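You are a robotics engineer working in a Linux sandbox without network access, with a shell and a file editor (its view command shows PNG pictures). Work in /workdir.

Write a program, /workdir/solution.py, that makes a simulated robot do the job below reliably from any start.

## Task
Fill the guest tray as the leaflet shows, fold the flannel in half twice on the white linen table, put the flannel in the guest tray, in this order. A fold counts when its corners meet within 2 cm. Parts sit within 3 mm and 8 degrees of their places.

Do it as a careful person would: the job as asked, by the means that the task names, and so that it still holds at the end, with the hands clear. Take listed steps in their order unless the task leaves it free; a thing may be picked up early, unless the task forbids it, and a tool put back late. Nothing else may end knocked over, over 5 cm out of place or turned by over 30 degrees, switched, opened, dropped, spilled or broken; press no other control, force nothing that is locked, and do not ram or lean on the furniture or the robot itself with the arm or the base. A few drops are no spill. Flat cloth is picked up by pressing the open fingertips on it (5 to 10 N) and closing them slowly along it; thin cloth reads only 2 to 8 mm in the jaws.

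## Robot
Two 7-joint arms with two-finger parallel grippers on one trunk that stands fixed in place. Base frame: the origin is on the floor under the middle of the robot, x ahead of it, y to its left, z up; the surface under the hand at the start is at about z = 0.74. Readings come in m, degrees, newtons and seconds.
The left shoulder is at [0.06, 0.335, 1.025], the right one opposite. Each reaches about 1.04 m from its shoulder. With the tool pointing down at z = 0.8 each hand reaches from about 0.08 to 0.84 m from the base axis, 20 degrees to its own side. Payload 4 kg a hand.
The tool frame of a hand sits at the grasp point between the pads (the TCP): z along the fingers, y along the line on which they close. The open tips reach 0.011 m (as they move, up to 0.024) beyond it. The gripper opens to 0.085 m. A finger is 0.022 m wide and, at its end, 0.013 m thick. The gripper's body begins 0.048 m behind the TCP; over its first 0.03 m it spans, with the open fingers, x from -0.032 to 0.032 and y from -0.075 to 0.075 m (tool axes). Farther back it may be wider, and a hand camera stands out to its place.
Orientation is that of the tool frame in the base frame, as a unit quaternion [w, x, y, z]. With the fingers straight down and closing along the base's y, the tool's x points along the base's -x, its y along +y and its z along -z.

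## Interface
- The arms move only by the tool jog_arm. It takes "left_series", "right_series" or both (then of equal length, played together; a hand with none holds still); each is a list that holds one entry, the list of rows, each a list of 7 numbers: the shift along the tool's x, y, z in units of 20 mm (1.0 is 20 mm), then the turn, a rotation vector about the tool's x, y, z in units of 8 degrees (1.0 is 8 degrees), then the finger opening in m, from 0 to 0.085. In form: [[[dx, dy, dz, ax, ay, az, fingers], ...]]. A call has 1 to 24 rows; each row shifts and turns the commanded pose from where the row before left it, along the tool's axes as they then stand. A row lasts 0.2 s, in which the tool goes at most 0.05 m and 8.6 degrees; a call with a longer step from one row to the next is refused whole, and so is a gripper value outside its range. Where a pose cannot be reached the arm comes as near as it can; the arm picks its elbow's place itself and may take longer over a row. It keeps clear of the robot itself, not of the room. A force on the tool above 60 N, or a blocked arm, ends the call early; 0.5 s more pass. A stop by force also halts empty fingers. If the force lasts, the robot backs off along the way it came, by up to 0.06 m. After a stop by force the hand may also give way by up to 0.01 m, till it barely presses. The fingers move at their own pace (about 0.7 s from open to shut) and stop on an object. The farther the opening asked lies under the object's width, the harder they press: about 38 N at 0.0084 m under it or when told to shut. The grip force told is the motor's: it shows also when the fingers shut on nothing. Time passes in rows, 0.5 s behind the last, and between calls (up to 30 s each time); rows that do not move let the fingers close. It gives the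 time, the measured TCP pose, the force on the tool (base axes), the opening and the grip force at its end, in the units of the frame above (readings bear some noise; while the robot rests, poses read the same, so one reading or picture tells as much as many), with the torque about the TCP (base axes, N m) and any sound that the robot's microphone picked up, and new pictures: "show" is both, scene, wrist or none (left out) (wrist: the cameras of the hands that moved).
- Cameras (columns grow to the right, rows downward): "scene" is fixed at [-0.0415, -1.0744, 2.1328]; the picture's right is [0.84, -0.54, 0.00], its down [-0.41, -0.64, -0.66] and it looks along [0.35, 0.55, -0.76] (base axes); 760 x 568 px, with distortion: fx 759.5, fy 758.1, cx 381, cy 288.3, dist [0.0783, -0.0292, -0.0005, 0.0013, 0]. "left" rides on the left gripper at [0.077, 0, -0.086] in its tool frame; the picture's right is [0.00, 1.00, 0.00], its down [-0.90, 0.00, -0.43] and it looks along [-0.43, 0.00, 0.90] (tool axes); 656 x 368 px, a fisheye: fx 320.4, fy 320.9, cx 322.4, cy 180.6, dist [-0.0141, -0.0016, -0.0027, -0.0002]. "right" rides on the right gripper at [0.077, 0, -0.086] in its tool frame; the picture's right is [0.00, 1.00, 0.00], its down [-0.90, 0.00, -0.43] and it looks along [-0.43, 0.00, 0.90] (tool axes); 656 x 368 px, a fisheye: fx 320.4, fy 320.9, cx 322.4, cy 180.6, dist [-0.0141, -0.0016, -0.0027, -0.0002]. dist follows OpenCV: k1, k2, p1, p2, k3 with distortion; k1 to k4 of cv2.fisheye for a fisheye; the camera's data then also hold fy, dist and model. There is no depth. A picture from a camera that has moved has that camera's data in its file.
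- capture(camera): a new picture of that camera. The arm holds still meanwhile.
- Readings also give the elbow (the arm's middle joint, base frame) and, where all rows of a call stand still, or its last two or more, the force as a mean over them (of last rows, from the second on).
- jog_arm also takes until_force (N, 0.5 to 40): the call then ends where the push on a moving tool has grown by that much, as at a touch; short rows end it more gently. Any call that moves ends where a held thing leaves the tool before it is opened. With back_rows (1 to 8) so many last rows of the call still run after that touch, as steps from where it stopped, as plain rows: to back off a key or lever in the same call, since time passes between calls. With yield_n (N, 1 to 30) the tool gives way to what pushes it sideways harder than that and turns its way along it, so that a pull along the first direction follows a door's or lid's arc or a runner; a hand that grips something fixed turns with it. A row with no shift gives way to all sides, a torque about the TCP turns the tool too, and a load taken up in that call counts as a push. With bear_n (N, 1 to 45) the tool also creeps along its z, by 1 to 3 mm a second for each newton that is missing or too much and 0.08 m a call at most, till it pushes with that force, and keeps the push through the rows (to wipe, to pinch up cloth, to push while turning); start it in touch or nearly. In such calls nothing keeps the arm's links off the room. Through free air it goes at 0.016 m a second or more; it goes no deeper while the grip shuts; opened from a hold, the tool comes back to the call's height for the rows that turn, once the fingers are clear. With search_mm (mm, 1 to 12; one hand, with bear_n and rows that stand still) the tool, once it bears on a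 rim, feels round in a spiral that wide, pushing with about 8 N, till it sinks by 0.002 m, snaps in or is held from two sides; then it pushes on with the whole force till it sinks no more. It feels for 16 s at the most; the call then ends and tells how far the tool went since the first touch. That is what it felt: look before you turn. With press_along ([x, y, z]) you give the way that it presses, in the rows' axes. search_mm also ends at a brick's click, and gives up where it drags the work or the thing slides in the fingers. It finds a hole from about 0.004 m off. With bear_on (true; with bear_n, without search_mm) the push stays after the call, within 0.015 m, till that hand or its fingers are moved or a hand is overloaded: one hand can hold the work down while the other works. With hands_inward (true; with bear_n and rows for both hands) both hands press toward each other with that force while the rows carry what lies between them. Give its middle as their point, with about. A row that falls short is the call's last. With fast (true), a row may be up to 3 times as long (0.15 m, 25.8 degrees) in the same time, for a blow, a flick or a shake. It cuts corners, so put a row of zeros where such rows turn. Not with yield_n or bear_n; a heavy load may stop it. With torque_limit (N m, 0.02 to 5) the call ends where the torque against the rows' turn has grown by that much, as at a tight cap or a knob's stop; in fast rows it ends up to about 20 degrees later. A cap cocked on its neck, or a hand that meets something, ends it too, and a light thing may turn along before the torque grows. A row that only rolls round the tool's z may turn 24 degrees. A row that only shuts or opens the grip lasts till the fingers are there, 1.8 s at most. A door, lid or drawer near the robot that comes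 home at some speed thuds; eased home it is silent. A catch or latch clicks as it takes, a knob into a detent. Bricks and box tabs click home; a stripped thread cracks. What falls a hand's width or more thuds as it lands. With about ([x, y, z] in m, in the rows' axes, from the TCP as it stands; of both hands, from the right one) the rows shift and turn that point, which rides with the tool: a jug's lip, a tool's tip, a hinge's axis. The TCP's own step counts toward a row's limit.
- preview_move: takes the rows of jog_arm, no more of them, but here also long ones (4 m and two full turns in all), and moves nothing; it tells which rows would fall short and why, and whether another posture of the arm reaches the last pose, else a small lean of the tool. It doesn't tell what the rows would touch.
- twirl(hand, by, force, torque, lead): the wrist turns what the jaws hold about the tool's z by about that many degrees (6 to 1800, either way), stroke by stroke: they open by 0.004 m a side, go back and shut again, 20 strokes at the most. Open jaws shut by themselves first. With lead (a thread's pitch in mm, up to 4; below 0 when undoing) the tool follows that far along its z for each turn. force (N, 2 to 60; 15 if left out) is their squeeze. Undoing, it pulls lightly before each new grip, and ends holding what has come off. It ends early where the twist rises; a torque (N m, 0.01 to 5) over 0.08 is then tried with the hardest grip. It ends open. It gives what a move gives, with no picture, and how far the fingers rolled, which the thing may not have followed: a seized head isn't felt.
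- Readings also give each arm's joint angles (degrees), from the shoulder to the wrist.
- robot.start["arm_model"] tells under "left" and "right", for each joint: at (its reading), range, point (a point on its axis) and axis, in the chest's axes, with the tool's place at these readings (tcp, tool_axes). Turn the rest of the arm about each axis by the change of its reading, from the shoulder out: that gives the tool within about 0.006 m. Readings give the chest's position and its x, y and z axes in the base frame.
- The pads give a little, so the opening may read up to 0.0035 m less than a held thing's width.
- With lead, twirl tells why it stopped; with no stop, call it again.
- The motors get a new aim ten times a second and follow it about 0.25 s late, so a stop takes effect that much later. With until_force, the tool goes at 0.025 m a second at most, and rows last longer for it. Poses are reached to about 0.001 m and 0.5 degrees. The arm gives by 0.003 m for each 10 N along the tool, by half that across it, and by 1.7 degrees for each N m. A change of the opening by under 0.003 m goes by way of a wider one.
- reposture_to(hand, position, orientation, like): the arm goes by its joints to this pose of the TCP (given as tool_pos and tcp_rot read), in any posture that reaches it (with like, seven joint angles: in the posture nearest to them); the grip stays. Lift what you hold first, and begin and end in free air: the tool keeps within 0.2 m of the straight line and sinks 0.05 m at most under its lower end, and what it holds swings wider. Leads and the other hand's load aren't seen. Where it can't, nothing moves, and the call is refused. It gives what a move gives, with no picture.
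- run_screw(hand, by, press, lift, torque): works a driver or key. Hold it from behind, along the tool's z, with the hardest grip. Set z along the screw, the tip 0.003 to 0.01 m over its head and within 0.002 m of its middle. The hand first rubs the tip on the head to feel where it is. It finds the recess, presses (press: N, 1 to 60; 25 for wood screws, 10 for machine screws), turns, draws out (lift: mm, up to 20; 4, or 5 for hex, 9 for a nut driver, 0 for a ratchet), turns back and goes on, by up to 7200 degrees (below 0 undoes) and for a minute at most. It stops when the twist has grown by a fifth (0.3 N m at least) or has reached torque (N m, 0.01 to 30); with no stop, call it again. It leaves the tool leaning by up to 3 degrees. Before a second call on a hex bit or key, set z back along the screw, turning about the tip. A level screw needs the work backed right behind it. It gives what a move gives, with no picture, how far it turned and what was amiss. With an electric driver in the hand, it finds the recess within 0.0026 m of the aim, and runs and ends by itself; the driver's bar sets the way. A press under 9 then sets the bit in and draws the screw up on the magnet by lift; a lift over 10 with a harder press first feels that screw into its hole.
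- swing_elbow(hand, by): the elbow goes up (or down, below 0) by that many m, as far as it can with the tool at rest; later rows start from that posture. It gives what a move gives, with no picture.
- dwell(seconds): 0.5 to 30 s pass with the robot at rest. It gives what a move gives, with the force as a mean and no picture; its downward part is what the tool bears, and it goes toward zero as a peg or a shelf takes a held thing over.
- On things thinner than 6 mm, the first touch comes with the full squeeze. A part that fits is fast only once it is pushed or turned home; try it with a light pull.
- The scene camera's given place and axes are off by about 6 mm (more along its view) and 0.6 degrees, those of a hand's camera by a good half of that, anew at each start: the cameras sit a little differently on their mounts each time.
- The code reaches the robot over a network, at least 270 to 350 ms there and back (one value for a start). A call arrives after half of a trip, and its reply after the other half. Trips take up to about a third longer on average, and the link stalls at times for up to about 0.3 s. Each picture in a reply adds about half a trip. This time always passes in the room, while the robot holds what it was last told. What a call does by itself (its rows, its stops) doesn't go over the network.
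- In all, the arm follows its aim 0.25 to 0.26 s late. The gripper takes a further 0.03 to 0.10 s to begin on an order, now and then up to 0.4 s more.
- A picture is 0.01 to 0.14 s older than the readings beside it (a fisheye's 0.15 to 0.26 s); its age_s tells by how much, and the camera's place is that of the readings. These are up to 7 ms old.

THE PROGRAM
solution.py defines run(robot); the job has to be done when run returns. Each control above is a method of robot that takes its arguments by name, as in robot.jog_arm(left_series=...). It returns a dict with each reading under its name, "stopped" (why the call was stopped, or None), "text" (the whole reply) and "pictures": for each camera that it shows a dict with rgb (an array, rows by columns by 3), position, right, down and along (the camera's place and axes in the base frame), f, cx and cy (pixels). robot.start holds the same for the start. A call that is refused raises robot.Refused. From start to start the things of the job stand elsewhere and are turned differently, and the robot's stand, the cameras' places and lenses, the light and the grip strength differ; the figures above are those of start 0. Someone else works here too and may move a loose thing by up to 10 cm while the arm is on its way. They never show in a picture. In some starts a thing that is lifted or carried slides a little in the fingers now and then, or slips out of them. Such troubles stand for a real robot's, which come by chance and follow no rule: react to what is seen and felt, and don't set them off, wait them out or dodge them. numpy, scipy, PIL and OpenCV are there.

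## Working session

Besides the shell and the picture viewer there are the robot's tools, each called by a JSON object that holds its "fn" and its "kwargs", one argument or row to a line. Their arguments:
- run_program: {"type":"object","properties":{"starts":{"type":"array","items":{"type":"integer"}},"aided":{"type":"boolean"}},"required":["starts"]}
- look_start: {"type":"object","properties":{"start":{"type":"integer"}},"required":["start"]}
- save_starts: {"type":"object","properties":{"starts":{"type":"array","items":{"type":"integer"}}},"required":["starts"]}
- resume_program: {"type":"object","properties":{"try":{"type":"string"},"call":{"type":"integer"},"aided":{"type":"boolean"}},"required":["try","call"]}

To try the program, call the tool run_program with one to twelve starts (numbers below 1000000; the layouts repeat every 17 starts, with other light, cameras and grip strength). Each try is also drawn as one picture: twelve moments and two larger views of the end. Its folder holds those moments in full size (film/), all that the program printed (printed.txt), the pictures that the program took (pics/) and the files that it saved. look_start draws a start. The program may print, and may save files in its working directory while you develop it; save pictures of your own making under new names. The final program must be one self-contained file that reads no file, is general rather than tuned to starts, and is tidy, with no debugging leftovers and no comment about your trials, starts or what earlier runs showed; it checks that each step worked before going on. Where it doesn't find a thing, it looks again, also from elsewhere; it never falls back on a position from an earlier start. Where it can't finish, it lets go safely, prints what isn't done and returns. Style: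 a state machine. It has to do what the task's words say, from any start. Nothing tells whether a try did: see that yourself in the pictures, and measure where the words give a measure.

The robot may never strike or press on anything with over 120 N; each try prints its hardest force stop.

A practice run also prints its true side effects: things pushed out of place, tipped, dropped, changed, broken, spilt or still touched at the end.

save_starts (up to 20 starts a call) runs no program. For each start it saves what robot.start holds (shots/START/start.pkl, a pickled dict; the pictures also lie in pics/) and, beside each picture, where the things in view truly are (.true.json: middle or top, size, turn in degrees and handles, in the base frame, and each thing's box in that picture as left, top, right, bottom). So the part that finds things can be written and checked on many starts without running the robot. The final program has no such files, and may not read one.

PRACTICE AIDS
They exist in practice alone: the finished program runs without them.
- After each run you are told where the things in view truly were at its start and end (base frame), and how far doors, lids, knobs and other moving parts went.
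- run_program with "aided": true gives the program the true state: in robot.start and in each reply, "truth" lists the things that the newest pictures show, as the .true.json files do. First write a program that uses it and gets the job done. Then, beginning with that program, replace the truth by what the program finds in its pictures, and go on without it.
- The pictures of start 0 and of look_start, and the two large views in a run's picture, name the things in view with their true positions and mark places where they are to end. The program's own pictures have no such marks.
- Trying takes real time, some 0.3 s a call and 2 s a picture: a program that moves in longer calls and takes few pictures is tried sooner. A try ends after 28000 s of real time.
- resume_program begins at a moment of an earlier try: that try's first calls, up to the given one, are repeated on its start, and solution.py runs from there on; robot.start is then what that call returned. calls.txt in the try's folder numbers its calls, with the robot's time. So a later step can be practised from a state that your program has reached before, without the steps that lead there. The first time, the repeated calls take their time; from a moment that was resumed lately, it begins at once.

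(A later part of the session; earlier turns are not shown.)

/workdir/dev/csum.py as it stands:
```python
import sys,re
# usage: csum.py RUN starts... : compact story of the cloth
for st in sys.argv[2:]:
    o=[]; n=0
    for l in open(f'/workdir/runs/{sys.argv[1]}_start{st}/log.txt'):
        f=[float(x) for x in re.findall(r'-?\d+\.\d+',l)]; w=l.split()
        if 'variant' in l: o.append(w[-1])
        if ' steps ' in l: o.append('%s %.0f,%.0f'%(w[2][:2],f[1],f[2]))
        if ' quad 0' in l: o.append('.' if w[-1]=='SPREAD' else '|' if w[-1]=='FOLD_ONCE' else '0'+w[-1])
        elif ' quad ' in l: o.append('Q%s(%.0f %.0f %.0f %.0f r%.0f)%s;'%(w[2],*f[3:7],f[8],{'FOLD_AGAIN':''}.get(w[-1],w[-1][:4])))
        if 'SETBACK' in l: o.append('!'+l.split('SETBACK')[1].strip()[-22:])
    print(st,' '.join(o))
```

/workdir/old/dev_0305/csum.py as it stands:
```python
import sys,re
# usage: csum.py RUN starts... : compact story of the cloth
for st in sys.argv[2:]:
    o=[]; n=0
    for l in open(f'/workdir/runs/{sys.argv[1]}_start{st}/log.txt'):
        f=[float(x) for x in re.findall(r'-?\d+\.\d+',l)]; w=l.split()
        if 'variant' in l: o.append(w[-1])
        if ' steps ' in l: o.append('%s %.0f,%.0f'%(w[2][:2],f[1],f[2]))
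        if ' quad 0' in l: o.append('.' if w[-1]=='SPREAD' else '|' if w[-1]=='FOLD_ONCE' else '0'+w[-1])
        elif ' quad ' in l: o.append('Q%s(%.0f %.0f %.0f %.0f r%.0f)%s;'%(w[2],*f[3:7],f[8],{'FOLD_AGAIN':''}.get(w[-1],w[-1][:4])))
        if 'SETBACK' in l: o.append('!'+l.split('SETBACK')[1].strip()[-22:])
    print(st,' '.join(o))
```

{"fn": "run_program", "kwargs": {
  "starts": [289,290,291,292,293,295,296,298,300,302,304,305],
  "aided": true
}}

```text
start 289: the program ran to its end; ended at 1101 s after 346 calls; force stops 0; side effects: none; picture: runs/064_start289/film.png
truly, at the start (base frame, m): guest tray middle [0.603, -0.04, 0.754], turned -71.0 degrees; guest soap dish middle [0.428, -0.256, 0.753], turned -95.0 degrees; guest soap middle [0.385, -0.364, 0.751], turned -47.0 degrees; rinsing tumbler middle [0.707, -0.283, 0.783], turned -47.0 degrees; cotton pad jar middle [0.825, -0.258, 0.763], turned 97.0 degrees; jar lid middle [0.529, -0.511, 0.755], turned -13.0 degrees; small shampoo bottle middle [0.563, -0.401, 0.78], turned -155.0 degrees; small conditioner bottle middle [0.699, -0.464, 0.78], turned 71.0 degrees; small lotion bottle middle [0.456, -0.4, 0.78], turned 4.0 degrees; flannel middle [0.632, 0.219, 0.758]; white linen table top [0.685, 0.05, 0.74], turned 90.0 degrees; guest tray top [0.527, -0.065, 0.746], turned -71.0 degrees
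truly, at the end (base frame, m): guest tray middle [0.604, -0.039, 0.754], turned -71.0 degrees; guest soap dish middle [0.637, 0.014, 0.759], turned 109.0 degrees; guest soap middle [0.637, 0.015, 0.771], turned -71.0 degrees; rinsing tumbler middle [0.667, -0.074, 0.789], turned -48.0 degrees; cotton pad jar middle [0.749, -0.055, 0.769], turned 146.0 degrees; jar lid middle [0.749, -0.054, 0.799], turned 6.0 degrees; small shampoo bottle middle [0.724, 0.075, 0.786], turned -137.0 degrees; small conditioner bottle middle [0.695, 0.029, 0.786], turned 95.0 degrees; small lotion bottle middle [0.745, 0.01, 0.786], turned 12.0 degrees; flannel middle [0.529, -0.076, 0.76]; white linen table top [0.685, 0.05, 0.74], turned 90.0 degrees; guest tray top [0.527, -0.065, 0.746], turned -71.0 degrees
PICK: stopped in row 3 (right hand): the held thing left the tool; the commanded pose is now the measured one
PLACE: stopped in row 1 (left hand): the held thing left the tool; the commanded pose is now the measured one
SPREAD: stopped in row 8 (right hand): the held thing left the tool; the commanded pose is now the measured one
The job is done.

start 290: the program ran to its end; ended at 1940 s after 599 calls; force stops 0; side effects: none; picture: runs/064_start290/film.png
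truly, at the start (base frame, m): guest tray middle [0.607, 0.129, 0.754], turned -81.0 degrees; guest soap dish middle [0.517, -0.07, 0.753], turned 154.0 degrees; guest soap middle [0.52, -0.331, 0.751], turned -117.0 degrees; rinsing tumbler middle [0.66, -0.31, 0.783], turned 76.0 degrees; cotton pad jar middle [0.528, -0.198, 0.763], turned 12.0 degrees; jar lid middle [0.648, -0.223, 0.755], turned 53.0 degrees; small shampoo bottle middle [0.419, -0.179, 0.78], turned -32.0 degrees; small conditioner bottle middle [0.707, -0.044, 0.78], turned 101.0 degrees; small lotion bottle middle [0.422, -0.106, 0.78], turned -143.0 degrees; flannel middle [0.642, 0.398, 0.756]; white linen table top [0.735, 0.15, 0.74], turned 90.0 degrees; guest tray top [0.527, 0.116, 0.746], turned -81.0 degrees
truly, at the end (base frame, m): guest tray middle [0.607, 0.129, 0.754], turned -81.0 degrees; guest soap dish middle [0.649, 0.176, 0.759], turned -81.0 degrees; guest soap middle [0.649, 0.176, 0.771], turned -81.0 degrees; rinsing tumbler middle [0.663, 0.084, 0.789], turned 74.0 degrees; cotton pad jar middle [0.748, 0.088, 0.769], turned 32.0 degrees; jar lid middle [0.748, 0.088, 0.799], turned 94.0 degrees; small shampoo bottle middle [0.745, 0.221, 0.786], turned -62.0 degrees; small conditioner bottle middle [0.709, 0.18, 0.786], turned 100.0 degrees; small lotion bottle middle [0.756, 0.153, 0.786], turned -165.0 degrees; flannel middle [0.53, 0.128, 0.758]; white linen table top [0.735, 0.15, 0.74], turned 90.0 degrees; guest tray top [0.527, 0.116, 0.746], turned -81.0 degrees
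The job is done.

start 291: the program ran to its end; ended at 2151 s after 678 calls; force stops 0; side effects: none; picture: runs/064_start291/film.png
truly, at the start (base frame, m): guest tray middle [0.564, -0.002, 0.754], turned 85.0 degrees; guest soap dish middle [0.614, -0.218, 0.753], turned 42.0 degrees; guest soap middle [0.561, -0.343, 0.751], turned 40.0 degrees; rinsing tumbler middle [0.478, -0.193, 0.783], turned -141.0 degrees; cotton pad jar middle [0.439, -0.388, 0.763], turned -78.0 degrees; jar lid middle [0.643, -0.324, 0.755], turned -17.0 degrees; small shampoo bottle middle [0.715, -0.203, 0.78], turned -87.0 degrees; small conditioner bottle middle [0.463, -0.317, 0.78], turned -45.0 degrees; small lotion bottle middle [0.772, -0.249, 0.78], turned -142.0 degrees; flannel middle [0.557, 0.397, 0.754]; white linen table top [0.685, 0.15, 0.74], turned 90.0 degrees; guest tray top [0.645, -0.008, 0.746], turned 85.0 degrees; guest tray leaflet middle [0.892, 0.073, 0.873], turned -90.0 degrees
truly, at the end (base frame, m): guest tray middle [0.564, -0.002, 0.754], turned 85.0 degrees; guest soap dish middle [0.513, -0.038, 0.759], turned 85.0 degrees; guest soap middle [0.513, -0.038, 0.771], turned 86.0 degrees; rinsing tumbler middle [0.521, 0.055, 0.789], turned -145.0 degrees; cotton pad jar middle [0.437, 0.07, 0.769], turned -84.0 degrees; jar lid middle [0.438, 0.07, 0.799], turned -1.0 degrees; small shampoo bottle middle [0.409, -0.06, 0.786], turned -82.0 degrees; small conditioner bottle middle [0.454, -0.029, 0.786], turned -39.0 degrees; small lotion bottle middle [0.414, 0.008, 0.786], turned -147.0 degrees; flannel middle [0.644, -0.001, 0.759]; white linen table top [0.685, 0.15, 0.74], turned 90.0 degrees; guest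 tray top [0.645, -0.008, 0.746], turned 85.0 degrees
SPREAD: stopped in row 4 (left hand): the held thing left the tool; the commanded pose is now the measured one
SPREAD: stopped in row 4 (left hand): the held thing left the tool; the commanded pose is now the measured one
SPREAD: the fingers did not catch the flannel
SPREAD: the fingers did not catch the flannel
SPREAD: the fingers did not catch the flannel
UNFOLD: stopped in row 4 (right hand): the held thing left the tool; the commanded pose is now the measured one
SPREAD: stopped in row 4 (left hand): the held thing left the tool; the commanded pose is now the measured one
The job is done.

start 292: the program ran to its end; ended at 890 s after 276 calls; force stops 0; side effects: none; picture: runs/064_start292/film.png
truly, at the start (base frame, m): guest tray middle [0.59, 0.012, 0.754], turned -111.0 degrees; guest soap dish middle [0.478, -0.322, 0.753], turned -70.0 degrees; guest soap middle [0.437, -0.191, 0.751], turned 3.0 degrees; rinsing tumbler middle [0.612, -0.239, 0.783], turned 103.0 degrees; cotton pad jar middle [0.374, -0.264, 0.763], turned -107.0 degrees; jar lid middle [0.667, -0.336, 0.755], turned 117.0 degrees; small shampoo bottle middle [0.59, -0.321, 0.78], turned -176.0 degrees; small conditioner bottle middle [0.685, -0.255, 0.78], turned 40.0 degrees; small lotion bottle middle [0.731, -0.402, 0.78], turned -11.0 degrees; flannel middle [0.492, 0.261, 0.759]; white linen table top [0.685, 0.1, 0.74], turned 90.0 degrees; guest tray top [0.515, 0.042, 0.746], turned -111.0 degrees
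truly, at the end (base frame, m): guest tray middle [0.59, 0.013, 0.754], turned -111.0 degrees; guest soap dish middle [0.65, 0.032, 0.759], turned 69.0 degrees; guest soap middle [0.649, 0.032, 0.771], turned 69.0 degrees; rinsing tumbler middle [0.616, -0.054, 0.789], turned 102.0 degrees; cotton pad jar middle [0.692, -0.091, 0.769], turned -147.0 degrees; jar lid middle [0.692, -0.091, 0.799], turned 127.0 degrees; small shampoo bottle middle [0.755, 0.023, 0.786], turned -177.0 degrees; small conditioner bottle middle [0.705, 0.008, 0.786], turned 38.0 degrees; small lotion bottle middle [0.731, -0.039, 0.786], turned -12.0 degrees; flannel middle [0.519, 0.048, 0.759]; white linen table top [0.685, 0.1, 0.74], turned 90.0 degrees; guest tray top [0.515, 0.042, 0.746], turned -111.0 degrees
The job is done.

start 293: the program ran to its end; ended at 706 s after 231 calls; force stops 0; side effects: none; picture: runs/064_start293/film.png
truly, at the start (base frame, m): guest tray middle [0.714, -0.116, 0.754], turned -78.0 degrees; guest soap dish middle [0.639, -0.347, 0.753], turned -90.0 degrees; guest soap middle [0.591, -0.477, 0.751], turned 9.0 degrees; rinsing tumbler middle [0.775, -0.464, 0.783], turned 20.0 degrees; cotton pad jar middle [0.554, -0.359, 0.763], turned 18.0 degrees; jar lid middle [0.79, -0.34, 0.755], turned -149.0 degrees; small shampoo bottle middle [0.48, -0.493, 0.78], turned 140.0 degrees; small conditioner bottle middle [0.686, -0.477, 0.78], turned 81.0 degrees; small lotion bottle middle [0.619, -0.568, 0.78], turned 48.0 degrees; flannel middle [0.611, 0.119, 0.755]; white linen table top [0.785, -0.05, 0.74], turned 90.0 degrees; guest tray top [0.635, -0.133, 0.746], turned -78.0 degrees
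truly, at the end (base frame, m): guest tray middle [0.714, -0.116, 0.754], turned -78.0 degrees; guest soap dish middle [0.753, -0.066, 0.759], turned -78.0 degrees; guest soap middle [0.753, -0.065, 0.771], turned 102.0 degrees; rinsing tumbler middle [0.772, -0.157, 0.789], turned 22.0 degrees; cotton pad jar middle [0.858, -0.148, 0.769], turned 0.0 degrees; jar lid middle [0.858, -0.148, 0.799], turned -147.0 degrees; small shampoo bottle middle [0.848, -0.016, 0.786], turned 142.0 degrees; small conditioner bottle middle [0.813, -0.059, 0.786], turned 93.0 degrees; small lotion bottle middle [0.861, -0.082, 0.786], turned 80.0 degrees; flannel middle [0.64, -0.137, 0.759]; white linen table top [0.785, -0.05, 0.74], turned 90.0 degrees; guest tray top [0.635, -0.132, 0.746], turned -78.0 degrees
The job is done.

start 295: the program ran to its end; ended at 2693 s after 831 calls; force stops 0; side effects: none; picture: runs/064_start295/film.png
truly, at the start (base frame, m): guest tray middle [0.642, 0.013, 0.754], turned 64.0 degrees; guest soap dish middle [0.459, -0.218, 0.753], turned -20.0 degrees; guest soap middle [0.437, -0.306, 0.751], turned -32.0 degrees; rinsing tumbler middle [0.636, -0.408, 0.783], turned -144.0 degrees; cotton pad jar middle [0.55, -0.477, 0.763], turned 169.0 degrees; jar lid middle [0.733, -0.234, 0.755], turned 88.0 degrees; small shampoo bottle middle [0.51, -0.402, 0.78], turned 161.0 degrees; small conditioner bottle middle [0.801, -0.393, 0.78], turned 117.0 degrees; small lotion bottle middle [0.569, -0.191, 0.78], turned 113.0 degrees; flannel middle [0.611, 0.333, 0.755]; white linen table top [0.735, 0.1, 0.74], turned 90.0 degrees; guest tray top [0.715, -0.022, 0.746], turned 64.0 degrees
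truly, at the end (base frame, m): guest tray middle [0.642, 0.013, 0.754], turned 64.0 degrees; guest soap dish middle [0.581, -0.003, 0.759], turned 64.0 degrees; guest soap middle [0.582, -0.004, 0.771], turned -116.0 degrees; rinsing tumbler middle [0.622, 0.081, 0.789], turned -130.0 degrees; cotton pad jar middle [0.548, 0.125, 0.769], turned -177.0 degrees; jar lid middle [0.547, 0.125, 0.799], turned 93.0 degrees; small shampoo bottle middle [0.477, 0.015, 0.786], turned 175.0 degrees; small conditioner bottle middle [0.529, 0.027, 0.786], turned -178.0 degrees; small lotion bottle middle [0.507, 0.077, 0.786], turned 98.0 degrees; flannel middle [0.718, -0.015, 0.759]; white linen table top [0.735, 0.1, 0.74], turned 90.0 degrees; guest tray top [0.715, -0.022, 0.746], turned 64.0 degrees
SPREAD: the fingers did not catch the flannel
The job is done.

start 296: the program ran to its end; ended at 3073 s after 954 calls; force stops 0; side effects: none; picture: runs/064_start296/film.png
truly, at the start (base frame, m): guest tray middle [0.564, 0.1, 0.754], turned -89.0 degrees; guest soap dish middle [0.557, -0.196, 0.753], turned -100.0 degrees; guest soap middle [0.447, -0.233, 0.751], turned 111.0 degrees; rinsing tumbler middle [0.532, -0.378, 0.783], turned -83.0 degrees; cotton pad jar middle [0.439, -0.337, 0.763], turned 152.0 degrees; jar lid middle [0.642, -0.127, 0.755], turned 137.0 degrees; small shampoo bottle middle [0.444, -0.427, 0.78], turned -172.0 degrees; small conditioner bottle middle [0.857, -0.3, 0.78], turned 162.0 degrees; small lotion bottle middle [0.415, -0.108, 0.78], turned -39.0 degrees; flannel middle [0.541, 0.394, 0.757]; white linen table top [0.685, 0.15, 0.74], turned 90.0 degrees; guest tray top [0.483, 0.098, 0.746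], turned -89.0 degrees; guest tray leaflet middle [0.885, 0.155, 0.873], turned -86.0 degrees
truly, at the end (base frame, m): guest tray middle [0.564, 0.1, 0.754], turned -89.0 degrees; guest soap dish middle [0.611, 0.141, 0.759], turned -89.0 degrees; guest soap middle [0.611, 0.141, 0.771], turned 92.0 degrees; rinsing tumbler middle [0.614, 0.049, 0.789], turned -75.0 degrees; cotton pad jar middle [0.698, 0.042, 0.769], turned 173.0 degrees; jar lid middle [0.699, 0.042, 0.799], turned 130.0 degrees; small shampoo bottle middle [0.713, 0.174, 0.786], turned -172.0 degrees; small conditioner bottle middle [0.671, 0.138, 0.786], turned 163.0 degrees; small lotion bottle middle [0.714, 0.105, 0.786], turned -3.0 degrees; flannel middle [0.484, 0.111, 0.76]; white linen table top [0.685, 0.15, 0.74], turned 90.0 degrees; guest tray top [0.483, 0.098, 0.746], turned -89.0 degrees
PICK: the fingers did not close on the lid
SPREAD: stopped in row 15 (right hand): the held thing left the tool; the commanded pose is now the measured one
The job is done.

start 298: the program ran to its end; ended at 2257 s after 699 calls; force stops 0; side effects: none; picture: runs/064_start298/film.png
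truly, at the start (base frame, m): guest tray middle [0.563, 0.08, 0.754], turned -109.0 degrees; guest soap dish middle [0.417, -0.155, 0.753], turned -29.0 degrees; guest soap middle [0.649, -0.34, 0.751], turned 111.0 degrees; rinsing tumbler middle [0.567, -0.173, 0.783], turned -116.0 degrees; cotton pad jar middle [0.816, -0.243, 0.763], turned 41.0 degrees; jar lid middle [0.696, -0.205, 0.755], turned 172.0 degrees; small shampoo bottle middle [0.588, -0.357, 0.78], turned 9.0 degrees; small conditioner bottle middle [0.505, -0.325, 0.78], turned 112.0 degrees; small lotion bottle middle [0.412, -0.25, 0.78], turned 104.0 degrees; flannel middle [0.612, 0.394, 0.756]; white linen table top [0.685, 0.15, 0.74], turned 90.0 degrees; guest tray top [0.486, 0.106, 0.746], turned -109.0 degrees
truly, at the end (base frame, m): guest tray middle [0.563, 0.08, 0.754], turned -109.0 degrees; guest soap dish middle [0.622, 0.101, 0.759], turned 71.0 degrees; guest soap middle [0.622, 0.102, 0.771], turned 71.0 degrees; rinsing tumbler middle [0.592, 0.015, 0.789], turned -114.0 degrees; cotton pad jar middle [0.669, -0.021, 0.769], turned 55.0 degrees; jar lid middle [0.669, -0.021, 0.799], turned 165.0 degrees; small shampoo bottle middle [0.729, 0.096, 0.786], turned -44.0 degrees; small conditioner bottle middle [0.677, 0.078, 0.786], turned 112.0 degrees; small lotion bottle middle [0.705, 0.032, 0.786], turned 64.0 degrees; flannel middle [0.488, 0.113, 0.759]; white linen table top [0.685, 0.15, 0.74], turned 90.0 degrees; guest tray top [0.487, 0.107, 0.746], turned -109.0 degrees
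PLACE: stopped in row 7 (right hand): the held thing left the tool; the commanded pose is now the measured one
SPREAD: the fingers did not catch the flannel
SPREAD: the fingers did not catch the flannel
SPREAD: stopped in row 4 (left hand): the held thing left the tool; the commanded pose is now the measured one
SPREAD: the fingers did not catch the flannel
The job is done.

start 300: the program ran to its end; ended at 625 s after 206 calls; force stops 0; side effects: none; picture: runs/064_start300/film.png
truly, at the start (base frame, m): guest tray middle [0.601, -0.127, 0.754], turned 86.0 degrees; guest soap dish middle [0.484, -0.381, 0.753], turned -88.0 degrees; guest soap middle [0.536, -0.505, 0.751], turned -166.0 degrees; rinsing tumbler middle [0.736, -0.518, 0.783], turned -176.0 degrees; cotton pad jar middle [0.683, -0.379, 0.763], turned -163.0 degrees; jar lid middle [0.63, -0.511, 0.755], turned 3.0 degrees; small shampoo bottle middle [0.426, -0.591, 0.78], turned 120.0 degrees; small conditioner bottle middle [0.564, -0.391, 0.78], turned -174.0 degrees; small lotion bottle middle [0.471, -0.463, 0.78], turned 19.0 degrees; flannel middle [0.568, 0.195, 0.756]; white linen table top [0.735, -0.05, 0.74], turned 90.0 degrees; guest tray top [0.682, -0.133, 0.746], turned 86.0 degrees
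truly, at the end (base frame, m): guest tray middle [0.601, -0.127, 0.754], turned 86.0 degrees; guest soap dish middle [0.55, -0.163, 0.759], turned -94.0 degrees; guest soap middle [0.55, -0.164, 0.771], turned -95.0 degrees; rinsing tumbler middle [0.558, -0.07, 0.789], turned -161.0 degrees; cotton pad jar middle [0.474, -0.056, 0.769], turned -137.0 degrees; jar lid middle [0.474, -0.056, 0.799], turned 19.0 degrees; small shampoo bottle middle [0.447, -0.186, 0.786], turned 176.0 degrees; small conditioner bottle middle [0.491, -0.155, 0.786], turned -178.0 degrees; small lotion bottle middle [0.452, -0.117, 0.786], turned 64.0 degrees; flannel middle [0.69, -0.144, 0.759]; white linen table top [0.735, -0.05, 0.74], turned 90.0 degrees; guest tray top [0.682, -0.133, 0.746], turned 86.0 degrees
The job is done.

start 302: the program ran to its end; ended at 2924 s after 880 calls; force stops 0; side effects: none; picture: runs/064_start302/film.png
truly, at the start (base frame, m): guest tray middle [0.595, 0.039, 0.754], turned -84.0 degrees; guest soap dish middle [0.552, -0.154, 0.753], turned 25.0 degrees; guest soap middle [0.481, -0.246, 0.751], turned 5.0 degrees; rinsing tumbler middle [0.667, -0.292, 0.783], turned 176.0 degrees; cotton pad jar middle [0.803, -0.337, 0.763], turned 59.0 degrees; jar lid middle [0.664, -0.151, 0.755], turned 85.0 degrees; small shampoo bottle middle [0.439, -0.484, 0.78], turned 57.0 degrees; small conditioner bottle middle [0.606, -0.287, 0.78], turned 85.0 degrees; small lotion bottle middle [0.549, -0.437, 0.78], turned 151.0 degrees; flannel middle [0.57, 0.368, 0.759]; white linen table top [0.685, 0.1, 0.74], turned 90.0 degrees; guest tray top [0.514, 0.03, 0.746], turned -84.0 degrees; guest tray leaflet middle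 [0.919, 0.167, 0.873], turned -91.0 degrees
truly, at the end (base frame, m): guest tray middle [0.595, 0.039, 0.754], turned -84.0 degrees; guest soap dish middle [0.638, 0.085, 0.759], turned 96.0 degrees; guest soap middle [0.639, 0.084, 0.771], turned 96.0 degrees; rinsing tumbler middle [0.65, -0.008, 0.789], turned 172.0 degrees; cotton pad jar middle [0.734, -0.007, 0.769], turned 119.0 degrees; jar lid middle [0.735, -0.007, 0.799], turned 80.0 degrees; small shampoo bottle middle [0.736, 0.126, 0.786], turned 68.0 degrees; small conditioner bottle middle [0.697, 0.087, 0.786], turned 110.0 degrees; small lotion bottle middle [0.743, 0.058, 0.786], turned 148.0 degrees; flannel middle [0.515, 0.044, 0.759]; white linen table top [0.685, 0.1, 0.74], turned 90.0 degrees; guest tray top [0.514, 0.03, 0.746], turned -84.0 degrees
The job is done.

start 304: the program ran to its end; ended at 750 s after 248 calls; force stops 0; side effects: none; picture: runs/064_start304/film.png
truly, at the start (base frame, m): guest tray middle [0.699, 0.113, 0.754], turned -93.0 degrees; guest soap dish middle [0.516, -0.235, 0.753], turned 79.0 degrees; guest soap middle [0.505, -0.367, 0.751], turned -49.0 degrees; rinsing tumbler middle [0.843, -0.156, 0.783], turned 173.0 degrees; cotton pad jar middle [0.93, -0.332, 0.763], turned 160.0 degrees; jar lid middle [0.754, -0.075, 0.755], turned 40.0 degrees; small shampoo bottle middle [0.444, -0.261, 0.78], turned -151.0 degrees; small conditioner bottle middle [0.555, -0.13, 0.78], turned 72.0 degrees; small lotion bottle middle [0.74, -0.235, 0.78], turned 146.0 degrees; flannel middle [0.628, 0.363, 0.757]; white linen table top [0.785, 0.15, 0.74], turned 90.0 degrees; guest tray top [0.618, 0.117, 0.746], turned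 -93.0 degrees
truly, at the end (base frame, m): guest tray middle [0.699, 0.113, 0.754], turned -93.0 degrees; guest soap dish middle [0.75, 0.15, 0.759], turned 88.0 degrees; guest soap middle [0.75, 0.151, 0.771], turned -92.0 degrees; rinsing tumbler middle [0.745, 0.059, 0.789], turned 171.0 degrees; cotton pad jar middle [0.829, 0.046, 0.769], turned -172.0 degrees; jar lid middle [0.829, 0.047, 0.799], turned 41.0 degrees; small shampoo bottle middle [0.853, 0.177, 0.786], turned -154.0 degrees; small conditioner bottle middle [0.809, 0.143, 0.786], turned 40.0 degrees; small lotion bottle middle [0.849, 0.109, 0.786], turned 153.0 degrees; flannel middle [0.619, 0.125, 0.759]; white linen table top [0.785, 0.15, 0.74], turned 90.0 degrees; guest tray top [0.618, 0.117, 0.746], turned -93.0 degrees
The job is done.

start 305: the program ran to its end; ended at 738 s after 237 calls; force stops 0; side effects: none; picture: runs/064_start305/film.png
truly, at the start (base frame, m): guest tray middle [0.535, 0.114, 0.754], turned -101.0 degrees; guest soap dish middle [0.459, -0.232, 0.753], turned -102.0 degrees; guest soap middle [0.698, -0.357, 0.751], turned 136.0 degrees; rinsing tumbler middle [0.502, -0.332, 0.783], turned -87.0 degrees; cotton pad jar middle [0.776, -0.277, 0.763], turned 18.0 degrees; jar lid middle [0.41, -0.4, 0.755], turned 75.0 degrees; small shampoo bottle middle [0.479, -0.427, 0.78], turned -137.0 degrees; small conditioner bottle middle [0.674, -0.202, 0.78], turned 141.0 degrees; small lotion bottle middle [0.527, -0.133, 0.78], turned 55.0 degrees; flannel middle [0.526, 0.382, 0.755]; white linen table top [0.685, 0.15, 0.74], turned 90.0 degrees; guest tray top [0.455, 0.129, 0.746], turned -101.0 degrees; guest tray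 leaflet middle [0.912, 0.108, 0.873], turned -87.0 degrees
truly, at the end (base frame, m): guest tray middle [0.535, 0.114, 0.754], turned -100.0 degrees; guest soap dish middle [0.59, 0.144, 0.759], turned -100.0 degrees; guest soap middle [0.589, 0.145, 0.771], turned -101.0 degrees; rinsing tumbler middle [0.573, 0.054, 0.789], turned -87.0 degrees; cotton pad jar middle [0.655, 0.031, 0.769], turned 57.0 degrees; jar lid middle [0.654, 0.03, 0.799], turned 74.0 degrees; small shampoo bottle middle [0.696, 0.157, 0.786], turned -137.0 degrees; small conditioner bottle middle [0.648, 0.13, 0.786], turned 130.0 degrees; small lotion bottle middle [0.683, 0.089, 0.786], turned 54.0 degrees; flannel middle [0.45, 0.139, 0.758]; white linen table top [0.685, 0.15, 0.74], turned 90.0 degrees; guest tray top [0.456, 0.129, 0.746], turned -100.0 degrees
PICK: the fingers did not close on the soap
The job is done.
```

```bash
cd /workdir; python3 dev/csum.py 064 289 293 300 290 291 292 295 296 298 302 304 305; python3 dev/psum.py 064 289 290 291 292 293 295 296 298 300 302 304 305
```

```text
289 !s now the measured one !s now the measured one . | ou 0,8 in 24,2 Q1(266 132 275 129 r11)UNFO; . !s now the measured one . . . . | ou 0,4 in 13,2 Q1(267 133 268 131 r5); ta 12,7 Q2(137 138 148 131 r3)SLID; ta 13,5 Q2(136 137 149 132 r3)STOW; tr 14,2 Q2(137 136 150 138 r4)INSP;
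293 . | ou 1,2 in 14,2 Q1(267 134 267 130 r6); ta 17,6 Q2(134 136 147 132 r4)SLID; ta 17,6 Q2(135 134 148 134 r4)STOW; tr 18,1 Q2(136 133 144 141 r5)INSP;
300 . | ou 0,4 in 18,0 Q1(265 136 266 128 r8); ta 16,9 Q2(132 134 142 134 r4)SLID; ta 16,8 Q2(132 133 142 135 r3)STOW; tr 22,5 Q2(132 134 141 139 r4)INSP;
290 . | in 14,1 ou 1,3 Q1(267 133 272 131 r7); ta 11,8 Q2(134 134 145 134 r4)SLID; ta 12,6 Q2(135 134 145 135 r4)STOW; Q2(136 139 151 137 r3)UNFO; . . | in 14,4 ou 2,3 Q1(264 132 267 133 r6); ta 22,14 Q2(134 136 150 133 r4)UNFO; . . | in 18,2 ou 2,8 Q1(266 127 275 134 r11); ta 23,14 Q2(134 135 145 134 r4)UNFO; . . | in 15,5 ou 0,8 Q1(267 131 269 133 r5); ta 19,18 Q2(134 137 148 134 r6)UNFO; . . . . . . . | in 48,16 Q1(269 141 263 135 r5)UNFO; . | in 16,4 ou 0,2 Q1(264 133 276 132 r10); ta 19,14 Q2(133 139 150 134 r4)SLID; ta 19,13 Q2(132 140 151 133 r5)STOW; tr 20,6 Q2(140 139 151 136 r4)INSP;
291 . | in 16,2 ou 2,6 Q1(267 129 275 134 r7); ta 20,18 Q2(134 142 145 131 r6)UNFO; . . . . . . | Q1(267 131 280 134 r13)UNFO; . . !s now the measured one . . !s now the measured one . | in 15,3 ou 1,6 Q1(264 129 272 134 r5); ta 26,6 Q2(134 134 143 138 r4)UNFO; . . . ! not catch the flannel . ! not catch the flannel . . | in 6,14 ou 2,9 Q1(262 128 269 133 r3); Q2(136 141 151 140 r15)UNFO; . ! not catch the flannel . . | in 20,2 ou 0,5 Q1(267 132 270 133 r8); ta 22,10 Q2(134 133 144 135 r3)UNFO; . !s now the measured one . . !s now the measured one . . | in 15,4 ou 3,1 Q1(270 129 269 132 r3); ta 15,3 Q2(137 134 142 135 r3)SLID; ta 14,3 Q2(137 136 142 133 r4)STOW; tr 14,1 Q2(135 143 142 137 r5)INSP;
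292 . | in 10,1 ou 2,2 Q1(270 132 271 134 r5); ta 18,10 Q2(136 140 148 132 r4)SLID; ta 16,10 Q2(135 140 148 132 r4)STOW; tr 18,8 Q2(134 141 150 135 r4)INSP;
295 . | in 14,2 ou 2,4 Q1(268 131 276 136 r9); ta 24,10 Q2(135 133 148 135 r6)UNFO; . . ! not catch the flannel . . . . . . . . . . . . . | in 6,13 ou 2,7 Q1(268 130 267 130 r4); Q2(135 138 152 139 r12)UNFO; . . . | in 22,4 ou 1,10 Q1(267 130 271 129 r4); ta 20,5 Q2(133 136 144 138 r3)SLID; ta 20,4 Q2(134 139 145 137 r5)STOW; tr 28,0 Q2(134 143 143 140 r12)UNFO; . . . . . . . . . . | in 19,1 ou 6,12 Q1(269 129 269 135 r6); ta 27,10 Q2(136 132 144 138 r3)UNFO; . . . | Q1(268 132 280 137 r17)UNFO; . . | in 13,5 ou 1,8 Q1(268 132 274 133 r9); ta 16,10 Q2(136 136 150 138 r8)SLID; ta 17,11 Q2(137 136 151 138 r9)STOW; tr 20,5 Q2(139 138 148 138 r6)INSP;
296 !d not close on the lid . | in 18,0 ou 2,6 Q1(269 128 275 131 r4); Q2(135 137 150 132 r5)UNFO; . | in 13,36 Q1(269 129 273 130 r3)UNFO; . . !s now the measured one . . . . . . . . . . . . . . . . . . . . . . . . . . . . . . . . . . . . . . . . . . . . . . | in 17,4 ou 1,7 Q1(270 127 276 133 r5); ta 16,14 Q2(136 137 149 132 r3)SLID; ta 16,14 Q2(136 137 149 132 r2)STOW; tr 16,8 Q2(138 137 146 136 r2)INSP;
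298 !s now the measured one . | in 9,1 ou 2,2 Q1(268 132 262 134 r4); ta 16,1 Q2(140 137 143 134 r5)SLID; ta 14,1 Q2(138 138 144 134 r5)STOW; Q2(138 142 151 134 r4)UNFO; . | in 20,29 Q1(264 133 276 134 r9)UNFO; . . . | in 16,3 ou 1,11 Q1(265 130 271 135 r10); ta 26,14 Q2(133 136 146 133 r6)UNFO; . ! not catch the flannel . ! not catch the flannel . !s now the measured one . ! not catch the flannel . . | in 18,7 ou 2,6 Q1(266 130 277 132 r5); ta 26,10 Q2(132 135 150 134 r4)UNFO; . . . | in 47,0 Q1(266 134 263 129 r6)UNFO; . | in 19,3 ou 2,7 Q1(269 128 275 135 r6); ta 24,8 Q2(133 132 147 138 r4)UNFO; . . | in 12,4 ou 1,8 Q1(266 130 266 134 r6); ta 16,10 Q2(136 135 148 138 r2)SLID; ta 16,10 Q2(137 136 147 136 r2)STOW; tr 19,2 Q2(137 138 148 136 r2)INSP;
302 . | in 13,1 ou 2,6 Q1(269 128 274 133 r5); ta 23,8 Q2(133 139 146 130 r4)UNFO; . . | in 16,3 ou 1,12 Q1(266 129 274 134 r5); ta 27,10 Q2(133 132 147 136 r3)UNFO; . . . | in 6,8 ou 3,5 Q1(264 135 267 128 r3); ta 20,2 Q2(136 139 150 138 r10)SLID; Q2(136 140 152 138 r11)UNFO; . . . . . . | in 18,4 ou 1,10 Q1(268 129 278 135 r11); ta 12,25 Q2(136 140 147 134 r4)UNFO; . . . . . . . . | in 12,3 ou 1,5 Q1(266 132 275 136 r9); ta 24,10 Q2(135 134 145 134 r5)UNFO; . | in 17,31 Q1(268 131 276 134 r11)UNFO; . . . . . . | in 16,2 ou 0,11 Q1(267 130 278 135 r12); ta 24,14 Q2(134 141 148 132 r5)UNFO; . . | in 18,4 ou 0,16 Q1(264 131 272 135 r8); ta 8,24 Q2(136 142 137 133 r3)UNFO; . | in 14,12 ou 2,4 Q1(268 133 265 128 r4); ta 18,3 Q2(137 139 148 134 r6)SLID; ta 18,3 Q2(136 138 149 135 r6)STOW; tr 14,4 Q2(132 142 146 137 r5)INSP;
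304 . | in 14,0 ou 2,4 Q1(267 132 271 134 r5); ta 14,1 Q2(134 140 146 135 r6)SLID; ta 14,0 Q2(134 140 146 134 r6)STOW; tr 18,2 Q2(134 142 150 135 r4)INSP;
305 ! not close on the soap . | in 16,0 ou 2,2 Q1(268 131 271 132 r8); ta 14,14 Q2(135 136 147 134 r4)SLID; ta 14,14 Q2(135 135 148 135 r5)STOW; tr 14,12 Q2(134 140 150 134 r4)INSP;
289: S@48 ora/r gre/r blu/r !stopped in row 3 (right hand): the! S@175 I@201 blu/r jar/r lid/r tum/r dis/r soa/r soa/l !stopped in row 1 (left hand): the ! S@456 Ws{e8,l24/0} Cs{e1,l0/0} I@522 soa/l I@586 A@602
290: S@46 ora/r gre/r Cg{e8,l0/0} blu/r jar/r lid/r tum/r dis/r dis/l soa/r soa/l I@487 A@496
291: S@47 blu/r gre/r ora/r jar/r lid/r tum/r dis/r soa/r I@376 A@385
292: S@49 ora/r Co{-} S@146 Wo{e8,l0/0} Co{e7,l4/0} gre/r blu/r jar/r lid/r tum/r dis/r2.9 Cd{e2,l8/9} dis/l(8>0) dis/l soa/r soa/l I@636 A@654
293: S@42 ora/r gre/r Cg{e8,l0/0} blu/r jar/r lid/r tum/r dis/r dis/l soa/r soa/l I@468 A@483
295: S@46 gre/r blu/r ora/r jar/r lid/r tum/r dis/r soa/r soa/r I@421 A@432
296: S@47 ora/r gre/r blu/r jar/r lid/r !the fingers did not close on the l! S@260 I@302 lid/r tum/r dis/r2.7 soa/r soa/l I@500 A@517
298: S@47 ora/r !stopped in row 7 (right hand): the! S@115 Wo{e7,l90/90} Co{e7,l90/90} ora/r(90>90) ora/l(90>0) ora/r gre/r blu/r jar/r lid/r tum/r dis/r2.8 soa/r soa/l I@609 A@624
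300: S@60 blu/r gre/r ora/r jar/r lid/r tum/r dis/r soa/r I@390 A@399
302: S@47 ora/r gre/r blu/r jar/r lid/r tum/r dis/r2.9 soa/r soa/l I@428 A@443
304: S@44 ora/r ora/l gre/r blu/r jar/r rp lid/r tum/r dis/r dis/l soa/r soa/l I@522 A@532
305: S@53 ora/r gre/r blu/r jar/r lid/r tum/r dis/r2.7 soa/r !the fingers did not close on the s! S@367 I@409 soa/r soa/l I@498 A@515
```

```bash
cd /workdir && cat dev/t_steps.py; cat dev/zoom_show.py; cat dev/data.py
```

```text
import sys; sys.path.insert(0,'/workdir/dev')
from data import *
# usage: t_steps.py RUN ncols tags starts...
run=sys.argv[1]; nc=int(sys.argv[2]); tags=sys.argv[3].split(','); N=1400//nc; rows=[]
import sol
for st in sys.argv[4:]:
    R=Rec(run,st)
    for n,r in enumerate(R.v):
        if r['state'] not in tags or 'corner' not in r: continue
        c,out=map(np.array,r['corner']); far=np.array([out[1],-out[0]]); far*=np.sign(far[0]); v=R.view(n); h=c[2]-TABLE-.007+(STACK if r['folds']==2 else STACK/2)
        got={}
        def tr(f,e,a):
            if e=='return' and f.f_code.co_name=='layer_steps': got.update(f.f_locals)
        sys.setprofile(tr); s=layer_steps(v,c[:2],(out,far),h); sys.setprofile(None)
        im=v.sample(bright(v.rgb),v.project(np.insert(got['places'],2,TABLE+h,axis=2))).astype(np.float32); im=np.clip(im+1.2*(im-cv2.GaussianBlur(im,(0,0),5)),0,255).astype(np.uint8)
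        im=cv2.resize(im,(N,N),interpolation=cv2.INTER_CUBIC); px=lambda q:(int((q[1]+.055)/.07*N),int((q[0]+.055)/.07*N))
        cv2.rectangle(im,px(got['top']),px(got['top']+s),(255,0,0),1)
        cv2.putText(im,f'{st} {r["state"][:5]} {s[0]*1e3:.0f},{s[1]*1e3:.0f}={np.hypot(*s)*1e3:.0f}',(3,12),0,.42,(0,0,255),1); rows.append(im)
save('a',grid(rows,nc))
import sys; sys.path.insert(0,'/workdir/dev')
from data import *
# usage: zoom_show.py RUN ncols tags starts... : raw pictures enlarged round the open corner; the bar is 20 mm there
run=sys.argv[1]; nc=int(sys.argv[2]); tags=sys.argv[3].split(','); N=1400//nc; rows=[]
for st in sys.argv[4:]:
    R=Rec(run,st)
    for n,r in enumerate(R.v):
        if r['state'] not in tags or 'corner' not in r: continue
        c,out=map(np.array,r['corner']); v=R.view(n); c=c-np.r_[.012*out+[.012,0],0]; k=v.focal[0]/np.linalg.norm(c-v.pose.p); h=.036*k; p=v.project(c)
        im=cv2.warpAffine(bright(v.rgb),np.array([[N/2/h,0,N/2-p[0]*N/2/h],[0,N/2/h,N/2-p[1]*N/2/h]]),(N,N),flags=cv2.INTER_CUBIC).astype(np.float32)
        im=np.clip(im+1.2*(im-cv2.GaussianBlur(im,(0,0),5)),0,255).astype(np.uint8); cv2.line(im,(5,N-4),(5+int(N*20/72),N-4),(0,0,255),2)
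        var=[l.split()[-1] for l in open(f'/workdir/runs/{run}_start{st}/log.txt') if 'variant' in l]
        cv2.putText(im,f'{st} {r["state"]} {var[0] if var else ""} {np.degrees(np.arccos(-v.pose.R[2,2])):.0f}',(3,12),0,.45,(255,0,255),1); rows.append(im)
save('a',grid(rows,nc))
import sys,glob,pickle,time; sys.path.insert(0,'/workdir/dev')
from cam0 import truth, save, grid
from sol import *
NAMES={'green bottle':'small lotion bottle','blue bottle':'small conditioner bottle','orange bottle':'small shampoo bottle','jar':'cotton pad jar','lid':'jar lid','tumbler':'rinsing tumbler','dish':'guest soap dish','soap':'guest soap'}
def views(i, run='02[12]', cams=None):
    log=pickle.load(open(glob.glob(f'/workdir/runs/{run}_start{i}/views.pkl')[0],'rb'))
    cams=cams or {h:Camera() for h in SIDE}
    return {(e['tag'],e['hand'][0]):View(e['pic'],cams[e['hand']],Pose(e['p'],e['R']),e['gap']) for e in log},cams
def true_tray(i):
    t=truth(i%17)['guest tray']; return upright(t['centre'],t['yaw']+90)
def true_part(i,name):
    t=truth(i%17)[NAMES[name]]; return upright(t['centre'],t['yaw'])
def bright(im): return np.clip(im*min(3,215/np.percentile(im,95)),0,255).astype(np.uint8)
def calibrated(i):
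    p,R,cs=pickle.load(open('/workdir/tmp/calib.pkl','rb'))[i]; cams={h:Camera() for h in SIDE}
    for h in cams: cams[h].mount,cams[h].white=cs[h]
    return views(i,cams=cams)[0],cams,Pose(p,R)
def overlay(v,edges,pose,half=40,zoom=3,centre=None,reach=3,others=()):
    c=v.project(pose(edges[0].points.mean(0)) if centre is None else centre)
    im=cv2.resize(cv2.getRectSubPix(bright(v.rgb),(2*half,2*half),tuple(map(float,c))),None,fx=zoom,fy=zoom,interpolation=cv2.INTER_CUBIC)
    f=edge_points(v,edges,pose,v.silhouette(others,3),reach)
    if f:
        to=lambda q:tuple(np.round((q-c+half)*zoom-.5).astype(int).tolist())
        for q,a,ok in zip(v.project(pose(f[0])),f[2],f[3]):
            cv2.circle(im,to(q),1,(255,0,0),-1)
            if ok: cv2.circle(im,to(a),0,(0,255,0),-1)
    return im
class Rec:
    def __init__(s,run,start):
        s.dir=sorted(glob.glob(f'/workdir/runs/{run}*_start{start}'))[-1]; d=pickle.load(open(s.dir+'/rec.pkl','rb')); s.d=d; s.v=d['views']; s.edge=d['edge']
        s.cams={h:Camera() for h in SIDE}
        for h in SIDE: s.cams[h].mount,s.cams[h].white=d['cams'][h]
    def view(s,n):
        r=s.v[n]; pic=dict(r['pic']); pic['rgb']=cv2.imdecode(pic['rgb'],1)
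        return View(pic,s.cams[r['hand']],Pose(r['p'],r['R']),r['gap'])
    def scene(s,n):
        r=s.v[n]; S=Scene(); S.edge=s.edge; S.tray=r['tray'] and Pose(*r['tray'])
        for k,p in r['poses'].items(): S.parts[k].pose=p and Pose(*p)
        return S
def draw(v,sets,reach=3,text=''):
    im=bright(v.rgb).copy()
    for edges,pose,others in sets:
        f=edge_points(v,edges,pose,v.silhouette(others,3),reach)
        if f:
            for q,a,ok in zip(v.project(pose(f[0])),f[2],f[3]):
                cv2.circle(im,tuple(np.round(q).astype(int).tolist()),1,(0,255,0) if ok and np.linalg.norm(a-q)<1.3 else (255,0,0),-1)
    cv2.putText(im,text,(3,14),0,.5,(255,0,255),1); return im
def recal(R):
    for h in SIDE:
        vs=[R.view(n) for n in range(11) if R.v[n]['hand']==h]
        m=fit(vs,TRAY_EDGES,Pose(*R.v[12]['tray']),TURNING+[0,0,.002,0,0,0],(6,4,3,2,2),calibrate=True)
    return R
```

```bash
cd /workdir && python3 dev/t_steps.py 064 7 table 290 291 292 295 296 298 302 304 305 2>&1 | tail -3
```

```text
(no output)
```

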